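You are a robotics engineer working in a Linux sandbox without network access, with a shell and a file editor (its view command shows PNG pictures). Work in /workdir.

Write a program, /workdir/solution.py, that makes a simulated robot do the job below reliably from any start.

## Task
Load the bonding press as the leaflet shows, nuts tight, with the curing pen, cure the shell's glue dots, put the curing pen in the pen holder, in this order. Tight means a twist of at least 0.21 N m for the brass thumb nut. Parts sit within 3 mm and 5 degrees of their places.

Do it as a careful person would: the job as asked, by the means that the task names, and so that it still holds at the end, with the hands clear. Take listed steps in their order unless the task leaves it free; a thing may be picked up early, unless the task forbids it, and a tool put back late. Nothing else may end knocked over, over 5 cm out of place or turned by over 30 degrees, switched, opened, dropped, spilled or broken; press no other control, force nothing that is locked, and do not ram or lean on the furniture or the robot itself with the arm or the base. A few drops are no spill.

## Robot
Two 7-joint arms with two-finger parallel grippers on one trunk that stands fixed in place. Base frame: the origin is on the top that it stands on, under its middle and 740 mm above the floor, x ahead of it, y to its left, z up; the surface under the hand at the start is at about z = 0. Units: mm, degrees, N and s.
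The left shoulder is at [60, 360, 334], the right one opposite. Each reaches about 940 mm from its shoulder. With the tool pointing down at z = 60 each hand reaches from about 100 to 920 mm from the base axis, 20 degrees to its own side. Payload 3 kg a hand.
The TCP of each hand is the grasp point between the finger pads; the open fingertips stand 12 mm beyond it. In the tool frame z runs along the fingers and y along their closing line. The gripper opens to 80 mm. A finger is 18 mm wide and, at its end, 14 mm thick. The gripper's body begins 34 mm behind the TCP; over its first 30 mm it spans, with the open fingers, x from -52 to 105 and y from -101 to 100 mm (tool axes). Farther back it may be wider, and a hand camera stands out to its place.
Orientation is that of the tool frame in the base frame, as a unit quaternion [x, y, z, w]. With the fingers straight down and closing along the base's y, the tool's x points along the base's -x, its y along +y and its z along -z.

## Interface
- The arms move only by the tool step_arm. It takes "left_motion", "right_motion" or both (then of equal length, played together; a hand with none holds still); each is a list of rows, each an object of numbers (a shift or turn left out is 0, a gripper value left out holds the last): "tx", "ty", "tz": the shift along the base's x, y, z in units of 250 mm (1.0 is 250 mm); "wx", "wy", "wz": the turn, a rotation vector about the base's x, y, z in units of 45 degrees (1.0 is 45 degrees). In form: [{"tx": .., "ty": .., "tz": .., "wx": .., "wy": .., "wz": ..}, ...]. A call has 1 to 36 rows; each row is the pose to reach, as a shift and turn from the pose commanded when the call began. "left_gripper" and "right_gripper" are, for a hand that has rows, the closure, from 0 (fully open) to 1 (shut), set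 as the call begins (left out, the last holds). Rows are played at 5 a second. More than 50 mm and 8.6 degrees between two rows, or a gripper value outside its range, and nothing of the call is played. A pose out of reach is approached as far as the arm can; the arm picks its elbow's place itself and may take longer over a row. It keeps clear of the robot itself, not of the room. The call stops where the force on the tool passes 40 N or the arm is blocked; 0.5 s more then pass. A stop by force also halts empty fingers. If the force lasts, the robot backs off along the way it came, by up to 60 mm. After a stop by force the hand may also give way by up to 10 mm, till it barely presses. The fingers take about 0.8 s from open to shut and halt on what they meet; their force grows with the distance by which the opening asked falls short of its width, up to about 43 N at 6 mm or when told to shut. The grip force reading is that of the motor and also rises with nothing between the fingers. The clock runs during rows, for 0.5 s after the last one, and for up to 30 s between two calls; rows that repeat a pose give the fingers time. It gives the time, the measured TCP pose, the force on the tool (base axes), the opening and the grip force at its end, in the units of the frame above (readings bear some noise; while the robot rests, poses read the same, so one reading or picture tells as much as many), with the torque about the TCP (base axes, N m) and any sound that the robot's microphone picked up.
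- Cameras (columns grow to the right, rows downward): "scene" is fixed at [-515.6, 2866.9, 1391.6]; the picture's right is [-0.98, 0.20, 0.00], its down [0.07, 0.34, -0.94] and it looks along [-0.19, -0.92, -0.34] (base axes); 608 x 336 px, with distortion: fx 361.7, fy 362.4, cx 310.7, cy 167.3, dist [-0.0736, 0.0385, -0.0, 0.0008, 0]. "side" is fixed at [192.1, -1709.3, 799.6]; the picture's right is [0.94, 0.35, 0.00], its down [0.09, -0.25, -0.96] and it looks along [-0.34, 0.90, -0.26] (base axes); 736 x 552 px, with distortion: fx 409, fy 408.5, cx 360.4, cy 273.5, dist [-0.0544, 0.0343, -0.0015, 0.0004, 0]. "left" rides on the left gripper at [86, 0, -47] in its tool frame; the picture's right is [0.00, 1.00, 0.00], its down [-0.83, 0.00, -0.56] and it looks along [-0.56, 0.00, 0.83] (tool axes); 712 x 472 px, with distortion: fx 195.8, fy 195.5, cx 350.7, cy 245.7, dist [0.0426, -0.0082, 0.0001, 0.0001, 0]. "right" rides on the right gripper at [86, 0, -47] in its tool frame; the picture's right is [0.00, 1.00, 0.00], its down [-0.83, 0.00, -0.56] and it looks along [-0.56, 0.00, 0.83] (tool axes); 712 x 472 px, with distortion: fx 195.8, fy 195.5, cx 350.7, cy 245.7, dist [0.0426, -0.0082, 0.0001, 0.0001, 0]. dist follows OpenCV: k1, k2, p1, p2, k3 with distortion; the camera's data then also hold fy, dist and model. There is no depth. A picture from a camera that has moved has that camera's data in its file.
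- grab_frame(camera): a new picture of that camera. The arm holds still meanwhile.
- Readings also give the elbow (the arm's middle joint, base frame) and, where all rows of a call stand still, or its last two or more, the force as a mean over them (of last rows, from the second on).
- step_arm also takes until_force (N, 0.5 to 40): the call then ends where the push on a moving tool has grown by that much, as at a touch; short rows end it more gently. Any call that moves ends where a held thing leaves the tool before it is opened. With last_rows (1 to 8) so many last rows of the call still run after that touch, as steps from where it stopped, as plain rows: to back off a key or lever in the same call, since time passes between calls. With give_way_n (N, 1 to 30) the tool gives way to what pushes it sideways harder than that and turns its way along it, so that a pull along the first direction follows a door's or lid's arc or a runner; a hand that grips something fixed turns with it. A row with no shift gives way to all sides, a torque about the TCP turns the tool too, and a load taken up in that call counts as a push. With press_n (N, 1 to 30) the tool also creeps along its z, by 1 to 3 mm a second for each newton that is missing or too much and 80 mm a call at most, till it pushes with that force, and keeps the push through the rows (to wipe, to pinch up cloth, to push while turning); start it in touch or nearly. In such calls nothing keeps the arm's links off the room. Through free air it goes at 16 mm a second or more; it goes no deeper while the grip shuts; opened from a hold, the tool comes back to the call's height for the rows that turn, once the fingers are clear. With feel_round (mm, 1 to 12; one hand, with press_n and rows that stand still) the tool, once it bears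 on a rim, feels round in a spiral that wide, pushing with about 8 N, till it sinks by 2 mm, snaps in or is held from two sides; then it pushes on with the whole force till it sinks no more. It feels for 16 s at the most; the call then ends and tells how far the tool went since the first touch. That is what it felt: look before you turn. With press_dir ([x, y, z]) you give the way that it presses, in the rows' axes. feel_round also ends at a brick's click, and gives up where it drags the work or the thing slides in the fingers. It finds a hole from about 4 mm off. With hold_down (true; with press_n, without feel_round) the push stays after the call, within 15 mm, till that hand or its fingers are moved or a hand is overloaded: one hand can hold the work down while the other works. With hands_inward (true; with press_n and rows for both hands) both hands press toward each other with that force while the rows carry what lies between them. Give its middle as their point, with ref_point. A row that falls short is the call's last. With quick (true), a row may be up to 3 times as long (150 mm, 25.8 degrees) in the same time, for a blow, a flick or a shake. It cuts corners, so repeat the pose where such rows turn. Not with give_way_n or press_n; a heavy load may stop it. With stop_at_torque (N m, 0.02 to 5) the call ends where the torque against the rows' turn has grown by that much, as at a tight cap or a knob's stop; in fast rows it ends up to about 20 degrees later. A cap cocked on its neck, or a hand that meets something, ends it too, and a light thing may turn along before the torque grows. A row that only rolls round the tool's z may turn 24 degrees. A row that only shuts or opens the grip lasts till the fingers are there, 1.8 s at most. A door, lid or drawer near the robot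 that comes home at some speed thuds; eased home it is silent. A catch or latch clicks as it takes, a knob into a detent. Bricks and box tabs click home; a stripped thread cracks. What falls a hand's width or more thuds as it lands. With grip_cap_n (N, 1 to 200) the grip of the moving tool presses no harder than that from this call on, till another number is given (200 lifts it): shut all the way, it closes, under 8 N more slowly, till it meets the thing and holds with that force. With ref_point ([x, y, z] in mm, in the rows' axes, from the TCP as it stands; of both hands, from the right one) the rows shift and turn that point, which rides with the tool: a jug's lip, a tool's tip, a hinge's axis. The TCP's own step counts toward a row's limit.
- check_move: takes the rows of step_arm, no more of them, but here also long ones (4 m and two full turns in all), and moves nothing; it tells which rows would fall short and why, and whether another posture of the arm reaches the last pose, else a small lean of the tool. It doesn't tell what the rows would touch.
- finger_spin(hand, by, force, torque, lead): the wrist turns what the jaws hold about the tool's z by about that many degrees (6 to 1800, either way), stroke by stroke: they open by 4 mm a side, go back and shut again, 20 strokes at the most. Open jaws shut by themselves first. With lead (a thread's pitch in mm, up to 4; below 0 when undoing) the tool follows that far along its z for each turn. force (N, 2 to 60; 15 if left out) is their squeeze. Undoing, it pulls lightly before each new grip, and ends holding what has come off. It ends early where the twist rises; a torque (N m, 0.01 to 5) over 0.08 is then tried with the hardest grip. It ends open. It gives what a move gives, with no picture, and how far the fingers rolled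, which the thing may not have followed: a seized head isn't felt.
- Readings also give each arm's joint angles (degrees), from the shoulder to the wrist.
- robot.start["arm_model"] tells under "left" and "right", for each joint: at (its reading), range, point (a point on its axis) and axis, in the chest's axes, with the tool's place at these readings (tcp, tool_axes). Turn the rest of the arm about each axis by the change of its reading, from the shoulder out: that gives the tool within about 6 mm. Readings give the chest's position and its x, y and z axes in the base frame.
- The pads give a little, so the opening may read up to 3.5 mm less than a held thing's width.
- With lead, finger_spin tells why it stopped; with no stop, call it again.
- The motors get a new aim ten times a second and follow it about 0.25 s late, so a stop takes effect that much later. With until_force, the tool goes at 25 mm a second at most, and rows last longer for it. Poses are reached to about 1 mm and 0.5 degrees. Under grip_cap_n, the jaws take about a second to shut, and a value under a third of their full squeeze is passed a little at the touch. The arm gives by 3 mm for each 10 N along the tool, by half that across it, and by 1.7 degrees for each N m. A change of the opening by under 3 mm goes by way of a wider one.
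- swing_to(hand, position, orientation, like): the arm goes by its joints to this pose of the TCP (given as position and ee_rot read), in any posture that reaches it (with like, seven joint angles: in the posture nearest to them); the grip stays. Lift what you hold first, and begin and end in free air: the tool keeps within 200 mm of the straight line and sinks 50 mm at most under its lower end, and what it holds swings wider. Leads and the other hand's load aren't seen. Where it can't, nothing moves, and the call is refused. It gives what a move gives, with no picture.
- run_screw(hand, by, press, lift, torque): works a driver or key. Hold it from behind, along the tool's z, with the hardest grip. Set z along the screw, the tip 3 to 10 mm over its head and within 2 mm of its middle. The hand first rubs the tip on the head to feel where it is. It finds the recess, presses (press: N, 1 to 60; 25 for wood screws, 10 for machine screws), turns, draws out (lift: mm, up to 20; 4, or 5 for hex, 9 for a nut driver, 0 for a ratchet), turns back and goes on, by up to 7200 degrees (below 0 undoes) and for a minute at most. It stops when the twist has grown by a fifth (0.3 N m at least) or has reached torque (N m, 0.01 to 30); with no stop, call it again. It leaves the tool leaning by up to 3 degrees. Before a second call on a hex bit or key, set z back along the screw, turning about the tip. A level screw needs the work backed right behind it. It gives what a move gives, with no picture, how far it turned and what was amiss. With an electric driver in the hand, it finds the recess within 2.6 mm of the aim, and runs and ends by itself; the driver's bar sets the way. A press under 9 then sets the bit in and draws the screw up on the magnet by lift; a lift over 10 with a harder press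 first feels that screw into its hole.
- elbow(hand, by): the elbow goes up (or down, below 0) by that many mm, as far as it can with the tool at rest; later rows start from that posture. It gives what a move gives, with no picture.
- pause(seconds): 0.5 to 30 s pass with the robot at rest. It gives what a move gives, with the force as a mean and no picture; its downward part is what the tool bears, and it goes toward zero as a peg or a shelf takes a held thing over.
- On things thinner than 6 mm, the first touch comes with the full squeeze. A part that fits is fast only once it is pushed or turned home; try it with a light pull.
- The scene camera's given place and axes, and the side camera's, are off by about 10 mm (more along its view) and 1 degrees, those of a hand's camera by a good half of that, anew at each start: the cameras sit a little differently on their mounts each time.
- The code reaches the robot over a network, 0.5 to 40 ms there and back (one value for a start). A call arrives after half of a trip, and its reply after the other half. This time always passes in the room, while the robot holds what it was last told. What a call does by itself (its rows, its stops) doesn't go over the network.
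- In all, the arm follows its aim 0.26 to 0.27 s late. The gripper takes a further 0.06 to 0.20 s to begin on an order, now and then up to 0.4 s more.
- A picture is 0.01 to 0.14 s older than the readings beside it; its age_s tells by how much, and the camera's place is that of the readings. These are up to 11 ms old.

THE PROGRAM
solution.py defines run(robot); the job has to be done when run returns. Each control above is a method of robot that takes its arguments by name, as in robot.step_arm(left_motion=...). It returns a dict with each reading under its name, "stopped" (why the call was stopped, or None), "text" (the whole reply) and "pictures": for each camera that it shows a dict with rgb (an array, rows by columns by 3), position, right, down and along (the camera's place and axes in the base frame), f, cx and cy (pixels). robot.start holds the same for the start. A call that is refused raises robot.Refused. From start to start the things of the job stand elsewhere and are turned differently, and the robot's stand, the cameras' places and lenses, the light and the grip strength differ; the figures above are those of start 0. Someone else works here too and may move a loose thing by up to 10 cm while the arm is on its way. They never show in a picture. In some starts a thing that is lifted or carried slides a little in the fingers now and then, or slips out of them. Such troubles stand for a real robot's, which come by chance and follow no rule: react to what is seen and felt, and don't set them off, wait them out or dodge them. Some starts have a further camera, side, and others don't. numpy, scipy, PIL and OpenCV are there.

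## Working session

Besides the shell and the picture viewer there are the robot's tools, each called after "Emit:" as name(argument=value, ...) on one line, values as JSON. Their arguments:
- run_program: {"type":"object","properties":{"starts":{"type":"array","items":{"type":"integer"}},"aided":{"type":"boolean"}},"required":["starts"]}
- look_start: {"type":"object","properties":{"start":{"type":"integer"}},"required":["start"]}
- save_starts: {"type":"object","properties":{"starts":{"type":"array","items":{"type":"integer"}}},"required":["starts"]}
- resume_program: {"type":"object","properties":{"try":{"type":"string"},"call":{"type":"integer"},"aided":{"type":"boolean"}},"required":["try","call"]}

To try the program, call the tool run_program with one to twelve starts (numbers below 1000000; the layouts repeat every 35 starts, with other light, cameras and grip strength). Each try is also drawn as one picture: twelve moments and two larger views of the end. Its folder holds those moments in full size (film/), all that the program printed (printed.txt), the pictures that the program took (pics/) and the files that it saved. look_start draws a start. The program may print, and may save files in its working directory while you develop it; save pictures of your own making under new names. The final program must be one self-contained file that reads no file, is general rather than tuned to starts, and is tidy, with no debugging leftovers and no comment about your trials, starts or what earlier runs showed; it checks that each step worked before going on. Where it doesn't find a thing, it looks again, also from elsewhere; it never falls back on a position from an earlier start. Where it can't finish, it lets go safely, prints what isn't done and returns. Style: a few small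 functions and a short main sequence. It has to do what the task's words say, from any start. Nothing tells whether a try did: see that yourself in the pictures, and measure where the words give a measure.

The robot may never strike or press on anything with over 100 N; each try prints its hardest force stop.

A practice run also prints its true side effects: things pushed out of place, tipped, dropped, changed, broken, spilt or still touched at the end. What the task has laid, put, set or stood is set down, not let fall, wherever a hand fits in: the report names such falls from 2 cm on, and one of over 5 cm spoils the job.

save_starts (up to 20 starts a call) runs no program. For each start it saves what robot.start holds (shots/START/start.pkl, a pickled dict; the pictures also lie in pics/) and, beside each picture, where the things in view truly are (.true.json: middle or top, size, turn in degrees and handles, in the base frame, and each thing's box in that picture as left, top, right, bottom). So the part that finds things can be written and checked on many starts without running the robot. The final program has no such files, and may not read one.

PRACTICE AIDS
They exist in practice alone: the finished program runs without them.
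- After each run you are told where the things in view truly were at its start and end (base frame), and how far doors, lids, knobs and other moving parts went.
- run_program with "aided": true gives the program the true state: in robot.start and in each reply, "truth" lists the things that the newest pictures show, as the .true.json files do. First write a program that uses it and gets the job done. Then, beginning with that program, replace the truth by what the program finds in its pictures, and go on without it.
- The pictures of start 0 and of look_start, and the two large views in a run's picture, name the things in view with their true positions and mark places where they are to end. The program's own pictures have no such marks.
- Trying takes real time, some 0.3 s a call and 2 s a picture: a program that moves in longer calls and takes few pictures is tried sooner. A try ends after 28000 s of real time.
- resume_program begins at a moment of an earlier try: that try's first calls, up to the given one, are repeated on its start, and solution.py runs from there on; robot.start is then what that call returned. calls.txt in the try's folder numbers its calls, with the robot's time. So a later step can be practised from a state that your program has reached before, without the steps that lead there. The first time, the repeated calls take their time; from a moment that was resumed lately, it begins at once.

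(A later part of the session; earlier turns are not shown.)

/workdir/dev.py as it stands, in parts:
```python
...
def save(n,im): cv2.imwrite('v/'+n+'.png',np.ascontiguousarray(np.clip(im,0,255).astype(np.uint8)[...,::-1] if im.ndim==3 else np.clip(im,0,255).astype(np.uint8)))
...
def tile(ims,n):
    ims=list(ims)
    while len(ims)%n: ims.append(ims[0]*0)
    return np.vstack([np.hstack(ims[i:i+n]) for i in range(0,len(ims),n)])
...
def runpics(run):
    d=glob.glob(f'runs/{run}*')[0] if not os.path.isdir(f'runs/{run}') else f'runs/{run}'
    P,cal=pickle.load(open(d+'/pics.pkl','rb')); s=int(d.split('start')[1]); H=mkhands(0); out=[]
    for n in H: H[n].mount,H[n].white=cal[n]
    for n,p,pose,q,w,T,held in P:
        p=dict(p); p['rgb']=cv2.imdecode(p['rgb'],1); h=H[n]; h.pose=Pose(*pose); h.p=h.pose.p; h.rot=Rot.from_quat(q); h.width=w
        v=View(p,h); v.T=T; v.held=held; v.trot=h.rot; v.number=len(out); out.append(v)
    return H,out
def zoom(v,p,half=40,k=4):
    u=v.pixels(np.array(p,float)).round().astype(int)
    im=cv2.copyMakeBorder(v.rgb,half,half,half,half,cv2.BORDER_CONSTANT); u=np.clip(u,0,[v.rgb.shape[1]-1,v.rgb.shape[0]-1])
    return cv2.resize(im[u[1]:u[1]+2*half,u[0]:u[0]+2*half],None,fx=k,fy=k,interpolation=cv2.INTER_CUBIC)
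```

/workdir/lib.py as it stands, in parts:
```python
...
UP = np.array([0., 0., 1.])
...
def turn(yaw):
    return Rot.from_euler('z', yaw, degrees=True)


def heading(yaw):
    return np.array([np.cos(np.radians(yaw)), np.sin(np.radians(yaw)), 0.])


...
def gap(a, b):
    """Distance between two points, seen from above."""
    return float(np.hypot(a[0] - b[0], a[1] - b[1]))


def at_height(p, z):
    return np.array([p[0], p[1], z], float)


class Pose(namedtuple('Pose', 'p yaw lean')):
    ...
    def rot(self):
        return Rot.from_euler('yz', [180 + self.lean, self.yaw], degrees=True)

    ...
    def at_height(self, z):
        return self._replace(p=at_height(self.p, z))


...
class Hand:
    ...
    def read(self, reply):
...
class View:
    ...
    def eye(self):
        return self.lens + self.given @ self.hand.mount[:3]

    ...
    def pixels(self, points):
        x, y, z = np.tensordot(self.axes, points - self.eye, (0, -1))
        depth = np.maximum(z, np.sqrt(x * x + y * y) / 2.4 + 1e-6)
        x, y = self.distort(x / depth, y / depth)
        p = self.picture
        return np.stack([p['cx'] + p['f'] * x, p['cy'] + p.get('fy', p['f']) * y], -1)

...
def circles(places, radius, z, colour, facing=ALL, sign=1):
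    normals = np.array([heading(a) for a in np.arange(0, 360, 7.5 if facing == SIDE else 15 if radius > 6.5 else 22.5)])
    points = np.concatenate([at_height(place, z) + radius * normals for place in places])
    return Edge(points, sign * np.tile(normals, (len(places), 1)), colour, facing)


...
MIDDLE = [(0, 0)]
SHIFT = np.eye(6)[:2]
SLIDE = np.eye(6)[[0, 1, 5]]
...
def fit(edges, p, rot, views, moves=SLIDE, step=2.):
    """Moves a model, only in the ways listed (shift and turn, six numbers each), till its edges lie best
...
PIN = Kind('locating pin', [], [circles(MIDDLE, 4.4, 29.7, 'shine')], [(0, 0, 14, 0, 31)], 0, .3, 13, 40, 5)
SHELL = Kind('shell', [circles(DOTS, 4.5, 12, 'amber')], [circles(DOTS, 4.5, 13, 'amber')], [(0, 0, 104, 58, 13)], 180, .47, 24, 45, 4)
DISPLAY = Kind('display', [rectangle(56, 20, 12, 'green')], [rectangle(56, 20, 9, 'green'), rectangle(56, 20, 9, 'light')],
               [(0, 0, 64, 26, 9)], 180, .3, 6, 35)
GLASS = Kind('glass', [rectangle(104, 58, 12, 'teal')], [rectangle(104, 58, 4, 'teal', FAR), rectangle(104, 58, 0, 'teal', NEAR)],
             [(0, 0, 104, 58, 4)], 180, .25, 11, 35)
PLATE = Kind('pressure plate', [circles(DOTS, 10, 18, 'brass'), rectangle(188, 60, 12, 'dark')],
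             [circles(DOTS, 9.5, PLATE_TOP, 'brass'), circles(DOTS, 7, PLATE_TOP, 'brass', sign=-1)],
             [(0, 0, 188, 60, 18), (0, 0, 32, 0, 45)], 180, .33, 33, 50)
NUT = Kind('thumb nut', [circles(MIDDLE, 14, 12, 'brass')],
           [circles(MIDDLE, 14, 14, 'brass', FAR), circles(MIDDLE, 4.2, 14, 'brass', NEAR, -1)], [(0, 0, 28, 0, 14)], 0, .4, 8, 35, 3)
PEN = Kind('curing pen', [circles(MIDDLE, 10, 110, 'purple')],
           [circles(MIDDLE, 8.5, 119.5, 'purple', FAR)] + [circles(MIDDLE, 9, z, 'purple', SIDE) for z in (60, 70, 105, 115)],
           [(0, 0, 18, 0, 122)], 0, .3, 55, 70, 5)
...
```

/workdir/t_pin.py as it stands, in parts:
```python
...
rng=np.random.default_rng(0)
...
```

View /workdir/v/a.png

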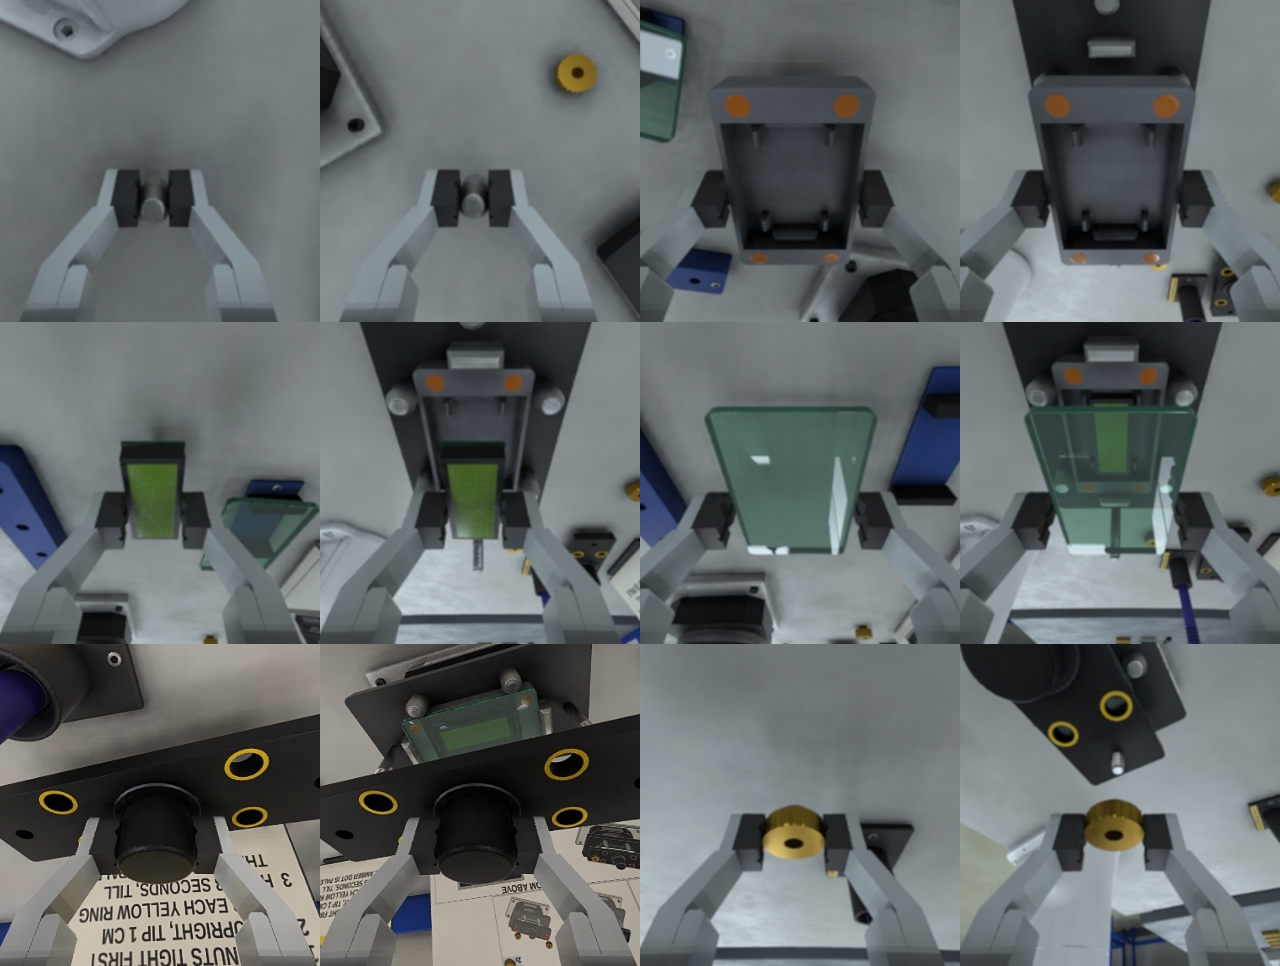

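View /workdir/v/b.png

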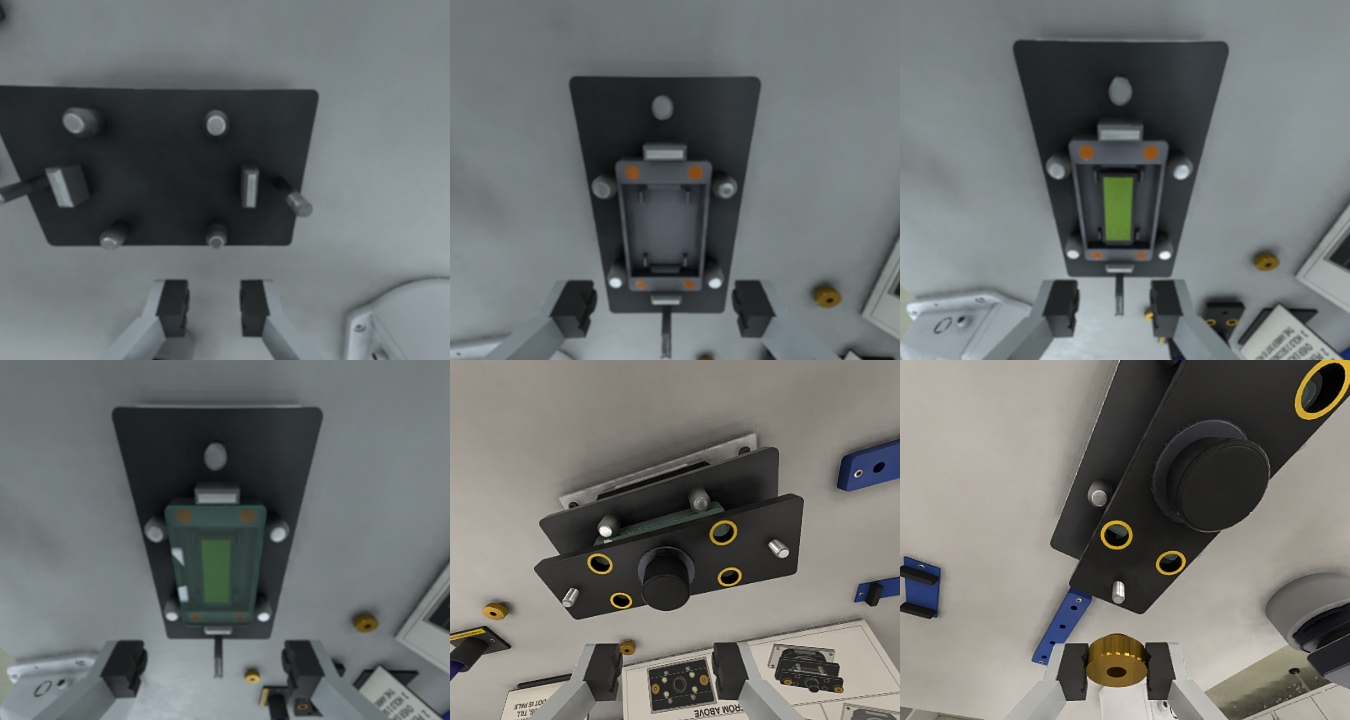

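```bash
cd /workdir && cat >> dev.py <<'E'

KINDS={k.name:k for k in (PIN,SHELL,DISPLAY,GLASS,PLATE,NUT,PEN)}
TN = {'locating pin': 'locating pin', 'shell': 'grey cover shell', 'display': 'green display', 'glass': 'cover glass',
      'pressure plate': 'black pressure plate', 'thumb nut': 'brass thumb nut', 'curing pen': 'curing pen'}
def true_near(v,kind,p):
    ts=[t for t in v.T if t['name']==TN[kind.name]]
    return min(ts,key=lambda t:np.linalg.norm(np.array(t['centre'])-p)) if ts else None
E
cat > t_hold.py <<'E'
from dev import *
for run in sys.argv[1:]:
  H,V=runpics(run)
  for v in V:
    if v.held:
        kind=KINDS[v.held[0]]; p=v.tool.p+v.trot.apply(v.held[1]); rot=v.trot*Rot.from_quat(v.held[2])
        r=[fit(kind.edges,p-d*UP,rot,[v],np.eye(6)[2:3],1.) for d in (0,4,8)]
        q,_,s=max(r,key=lambda x:x[2]); t=true_near(v,kind,p)
        print(v.number,kind.name,'slip %.1f score %.2f'%(p[2]-q[2],s),'true slip %.1f'%(p[2]-np.mean(t['foot_top_z'])+max(x[4] for x in kind.solids)/2) if t else '',[round(x[2],2) for x in r])
E
python t_hold.py 019_start2 020_start2
python - <<E
from dev import *
H,V=runpics('020_start2')
for k,kind,p in ((54,PIN,[238.4,-85.8,54]),(54,PIN,[311.4,-85.7,54]),(54,PIN,[311.4,-13.7,54]),(33,PIN,[311.4,-85.7,54]),(33,PIN,[238.4,-85.8,54]),(58,SHELL,[274.8,-49.7,64]),(62,DISPLAY,[274.8,-49.7,67]),(72,GLASS,[274.8,-49.7,77]),(62,GLASS,[274.8,-49.7,77]),(76,PLATE,[274.8,-49.7,81])):
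    q,r,s=fit(kind.edges,np.array(p,float),turn(90.1),[V[k]],SLIDE if kind.period else SHIFT); print(k,kind.name,q-p,r.as_rotvec(degrees=True)[2]-90.1,s)
for z in (98,100,102,104):
  print(fit(NUT.edges,np.array([274.8,28.3,z]),turn(0),[V[82]],np.eye(6)[2:3],1.)[::2])
E
```

```text
29 locating pin slip 3.9 score 0.47 true slip 0.0 [np.float32(0.47), np.float32(0.47), np.float32(0.38)]
32 locating pin slip 4.2 score 0.51 true slip 0.6 [np.float32(0.51), np.float32(0.51), np.float32(0.4)]
39 locating pin slip 6.4 score 0.49 true slip 1.9 [np.float32(0.38), np.float32(0.49), np.float32(0.49)]
40 locating pin slip 6.9 score 0.52 true slip 1.7 [np.float32(0.49), np.float32(0.52), np.float32(0.52)]
23 locating pin slip 3.8 score 0.63 true slip -0.1 [np.float32(0.63), np.float32(0.56), np.float32(0.56)]
24 locating pin slip 4.0 score 0.50 true slip 0.9 [np.float32(0.5), np.float32(0.5), np.float32(0.41)]
27 locating pin slip 4.5 score 0.47 true slip 0.3 [np.float32(0.47), np.float32(0.47), np.float32(0.41)]
28 locating pin slip 4.8 score 0.52 true slip 0.3 [np.float32(0.52), np.float32(0.52), np.float32(0.41)]
31 locating pin slip 4.0 score 0.55 true slip -0.0 [np.float32(0.39), np.float32(0.55), np.float32(0.32)]
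32 locating pin slip 3.9 score 0.53 true slip 0.3 [np.float32(0.49), np.float32(0.53), np.float32(0.39)]
49 locating pin slip 2.0 score 0.53 true slip -0.2 [np.float32(0.53), np.float32(0.53), np.float32(0.53)]
50 locating pin slip 4.8 score 0.63 true slip 3.6 [np.float32(0.63), np.float32(0.53), np.float32(0.53)]
52 locating pin slip -0.6 score 0.81 true slip -0.4 [np.float32(0.81), np.float32(0.31), np.float32(0.45)]
53 locating pin slip 4.1 score 0.54 true slip 0.1 [np.float32(0.45), np.float32(0.54), np.float32(0.48)]
56 shell slip -0.8 score 0.54 true slip 0.0 [np.float32(0.54), np.float32(0.54), np.float32(0.05)]
57 shell slip -0.6 score 0.53 true slip -0.5 [np.float32(0.53), np.float32(0.53), np.float32(0.05)]
60 display slip 0.4 score 0.28 true slip -0.2 [np.float32(0.27), np.float32(0.27), np.float32(0.28)]
61 display slip 0.2 score 0.28 true slip -0.3 [np.float32(0.27), np.float32(0.28), np.float32(0.28)]
70 glass slip 0.1 score 0.36 true slip 0.8 [np.float32(0.36), np.float32(0.36), np.float32(0.36)]
71 glass slip -0.1 score 0.31 true slip 0.8 [np.float32(0.31), np.float32(0.31), np.float32(0.0)]
74 pressure plate slip -0.4 score 0.80 true slip -0.1 [np.float32(0.8), np.float32(0.8), np.float32(0.0)]
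75 pressure plate slip -0.4 score 0.66 true slip 0.3 [np.float32(0.65), np.float32(0.66), np.float32(0.0)]
78 thumb nut slip -0.1 score 0.41 true slip -0.1 [np.float32(0.41), np.float32(0.41), np.float32(0.06)]
79 thumb nut slip -0.2 score 0.43 true slip -0.1 [np.float32(0.43), np.float32(0.43), np.float32(0.1)]
81 thumb nut slip -0.5 score 0.49 true slip -0.5 [np.float32(0.49), np.float32(0.49), np.float32(0.09)]
82 thumb nut slip 3.2 score 0.46 true slip 3.3 [np.float32(0.46), np.float32(0.46), np.float32(0.46)]
83 thumb nut slip 5.5 score 0.43 true slip 6.0 [np.float32(0.43), np.float32(0.43), np.float32(0.43)]
54 locating pin [ 4.12 -2.62  0.  ] 0.0 0.45729202
54 locating pin [-0.25 -0.38  0.  ] 0.0 0.989105
54 locating pin [-0.12 -0.25  0.  ] 0.0 0.9773512
33 locating pin [-1.    0.25  0.  ] 0.0 0.7809812
33 locating pin [-4.25 -4.88  0.  ] 0.0 0.25939447
58 shell [-0.5  -0.38  0.  ] 0.0 0.6522613
62 display [-1.   -0.12  0.  ] 0.0 0.46135387
72 glass [-0.5  -0.38  0.  ] 0.4927586839042277 0.2876111
62 glass [11.38 -4.75  0.  ] -7.145000916610869 0.011814598
76 pressure plate [0.38 0.25 0.  ] -0.6143869495493277 0.72593385
(array([274.8,  28.3,  98. ]), 0.0)
(array([274.8,  28.3, 100. ]), 0.0)
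(array([274.8,  28.3, 102. ]), 0.0)
(array([274.8,  28.3, 104. ]), 0.0)
```

```bash
cd /workdir && python - <<E
from dev import *
H,V=runpics('020_start2')
def ov(v,p,rot=turn(0),half=36,k=4):
    im=zoom(v,p+rot.apply([0,0,18]),half,k)*1.6; u0=v.pixels(p+rot.apply([0,0,18])).round()-half
    for r,z in ((4.4,31),(7,25),(7,10),(4,0)):
        for a in range(0,360,30):
            u=(v.pixels(p+rot.apply(r*heading(a)+z*UP))-u0+.5)*k; cv2.circle(im,tuple(int(x) for x in u),1,(255,0,0),-1)
    return im
ims=[]
for k in (23,24,27,31,49,50,52,53):
    v=V[k]; p=v.tool.p+v.trot.apply(v.held[1]); ims.append(ov(v,p,v.trot*Rot.from_quat(v.held[2])))
for k,p in ((54,[238.4,-85.8,54]),(33,[311.4,-85.7,54]),(25,[238.4,-13.8,54]),(29,[311.4,-13.7,54])): ims.append(ov(V[k],np.array(p)))
save('a',tile(ims,4))
E
```

```text
(no output)
```

View /workdir/v/a.png

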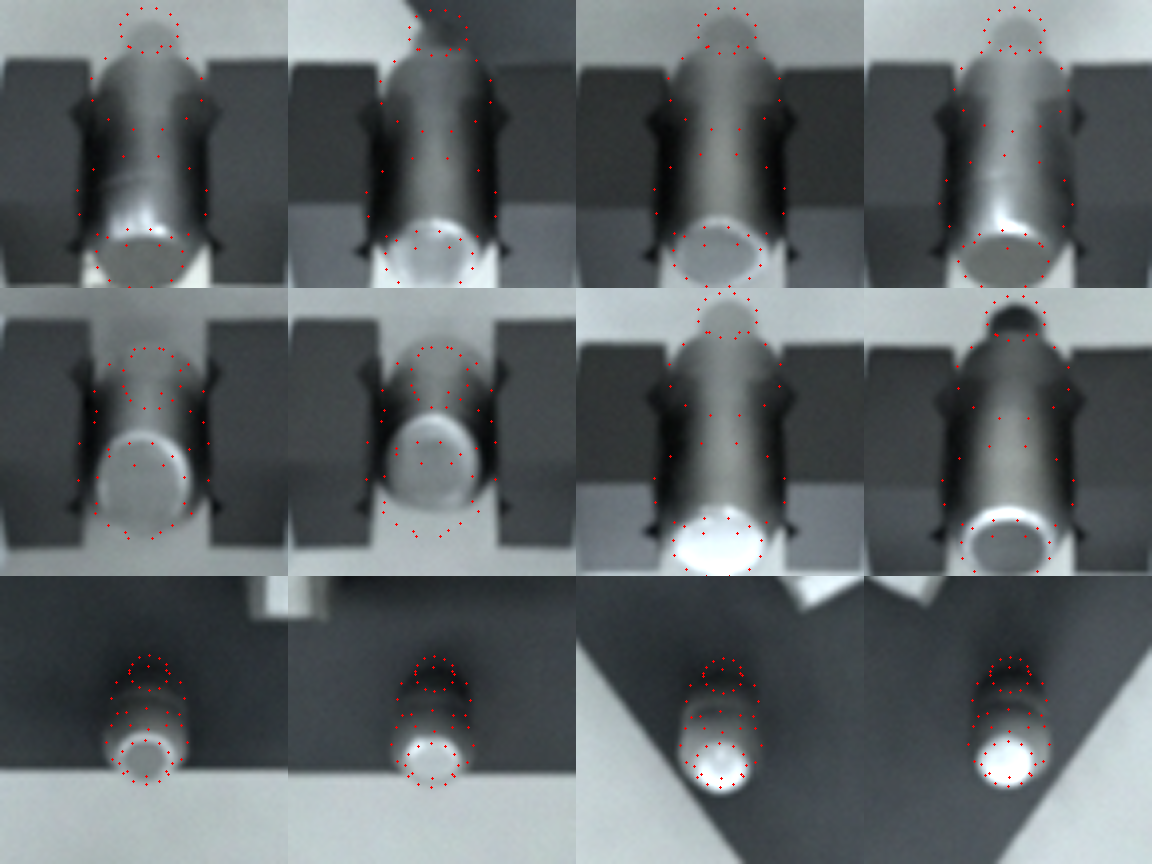

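```bash
cd /workdir && cat > t_pin3.py <<'E'
exec(open('t_pin.py').read().split("print(len(cases))")[0])
H,V=runpics('020_start2'); H,V2=runpics('019_start2')
held=[v for v in V+V2 if v.held and v.held[0]==PIN.name]
seated=[(V[k],np.array(p)) for k,p in ((54,[238.4,-85.8,54]),(33,[311.4,-85.7,54]),(25,[238.4,-13.8,54]),(29,[311.4,-13.7,54]),(54,[311.4,-85.7,54]),(58,[311.4,-85.7,54]),(58,[238.4,-85.7,54]),(62,[238.4,-85.7,54]))]
for lo in (-.6,-.3,0):
  for r,z in ((4.4,29.7),(4.8,30.3)):
    m=[circles(MIDDLE,r,z,'shine',(lo,2))]; E=[];S=[]
    for v,c in cases:
        p,_,s=fit(m,at_height(c+rng.normal(0,1,3),0),turn(0),[v],SHIFT); d=at_height(v.eye-c,0); d/=np.linalg.norm(d)
        E.append([(p-c)@d,np.cross(d,at_height(p-c,0))[2]]); S.append(s)
    E=np.array(E); print(lo,r,z,np.median(E,0),np.percentile(abs(E-np.median(E,0)),[50,90,100],axis=0).T.ravel(),np.percentile(S,[0,5,50]))
    o=[]
    for v in held:
        p=v.tool.p+v.trot.apply(v.held[1]); rot=v.trot*Rot.from_quat(v.held[2])
        q,_,s=max([fit(m,p-d*UP,rot,[v],np.eye(6)[2:3],1.) for d in (0,4,8)],key=lambda x:x[2]); t=true_near(v,PIN,p)
        o.append(f"{np.mean(t['foot_top_z'])-15.5-q[2]:.1f}/{s:.1f}")
    print('   held',*o)
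    print('   seat',*[f'{gap(q,p):.1f}/{s:.1f}' for v,p in seated for q,_,s in [fit(m,p,turn(0),[v],SHIFT,1.)]])
E
python t_pin3.py
```

```text
-0.6 4.4 29.7 [0.12 0.27] [0.43 0.95 1.62 0.33 0.72 1.28] [0.   0.53 0.93]
   held 0.3/0.6 -0.8/0.6 5.7/0.5 -0.0/0.6 0.1/0.7 0.5/0.6 1.8/0.9 1.8/1.0 0.3/0.9 0.2/0.6 5.4/0.5 5.3/0.5 0.4/0.6 0.3/0.8
   seat 1.5/0.7 0.6/1.0 0.9/0.9 0.6/1.0 0.6/1.0 1.0/1.0 1.0/1.0 0.8/1.0
-0.6 4.8 30.3 [0.09 0.28] [0.36 0.96 1.63 0.34 0.77 1.13] [0.39 0.56 0.9 ]
   held 5.6/0.6 -0.5/0.7 6.1/0.5 9.6/0.5 0.6/0.6 0.8/0.6 1.4/0.9 1.4/1.0 0.5/0.9 0.5/0.7 -0.8/0.5 5.3/0.5 1.9/0.5 0.6/0.5
   seat 1.0/0.9 0.8/1.0 0.9/0.9 0.6/1.0 0.5/1.0 0.9/1.0 0.9/1.0 0.6/1.0
-0.3 4.4 29.7 [0.  0.2] [0.45 0.97 1.4  0.26 0.71 1.11] [0.   0.54 0.93]
   held 0.2/0.7 -0.9/0.9 -0.4/0.8 -0.2/0.7 0.1/0.7 0.5/0.6 1.8/0.9 1.8/1.0 0.3/0.9 0.2/0.9 -0.9/0.9 -0.6/0.7 0.4/0.6 0.3/0.8
   seat 1.4/0.9 0.6/1.0 0.8/0.9 0.6/1.0 0.6/1.0 1.0/1.0 1.0/1.0 0.8/1.0
-0.3 4.8 30.3 [-0.08  0.23] [0.45 0.97 1.38 0.33 0.98 1.68] [0.   0.55 0.91]
   held 0.8/0.6 -0.4/0.9 -0.3/0.9 0.3/0.7 0.6/0.6 0.8/0.6 1.4/0.9 1.4/1.0 0.5/0.9 0.5/0.9 -0.8/0.6 5.1/0.5 1.9/0.5 0.6/0.5
   seat 1.2/0.9 0.6/1.0 0.9/0.9 0.8/1.0 0.9/1.0 0.9/1.0 0.9/1.0 0.6/1.0
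0 4.4 29.7 [-0.06  0.23] [0.52 0.99 1.53 0.31 0.72 1.27] [0.   0.55 0.94]
   held 0.1/0.7 -0.9/0.9 -0.5/0.9 -0.2/0.8 0.1/0.8 0.2/0.7 2.2/0.9 2.2/1.0 0.3/0.9 0.0/1.0 -1.0/0.9 -0.9/0.8 -0.3/0.7 0.2/0.8
   seat 1.1/0.9 0.4/1.0 0.6/0.9 0.6/1.0 1.1/1.0 1.0/1.0 1.0/1.0 0.8/1.0
0 4.8 30.3 [-0.3   0.19] [0.5  0.97 1.62 0.36 0.77 1.22] [0.   0.55 0.93]
   held 0.3/0.7 -0.7/1.0 -0.4/0.9 0.1/0.8 0.5/0.8 0.3/0.7 1.3/0.9 1.4/1.0 0.5/0.9 0.3/1.0 -0.8/0.9 -0.6/0.8 0.5/0.5 0.6/0.8
   seat 0.9/0.9 0.4/1.0 0.9/0.9 0.6/1.0 0.0/0.0 0.9/1.0 0.9/1.0 0.6/1.0
```

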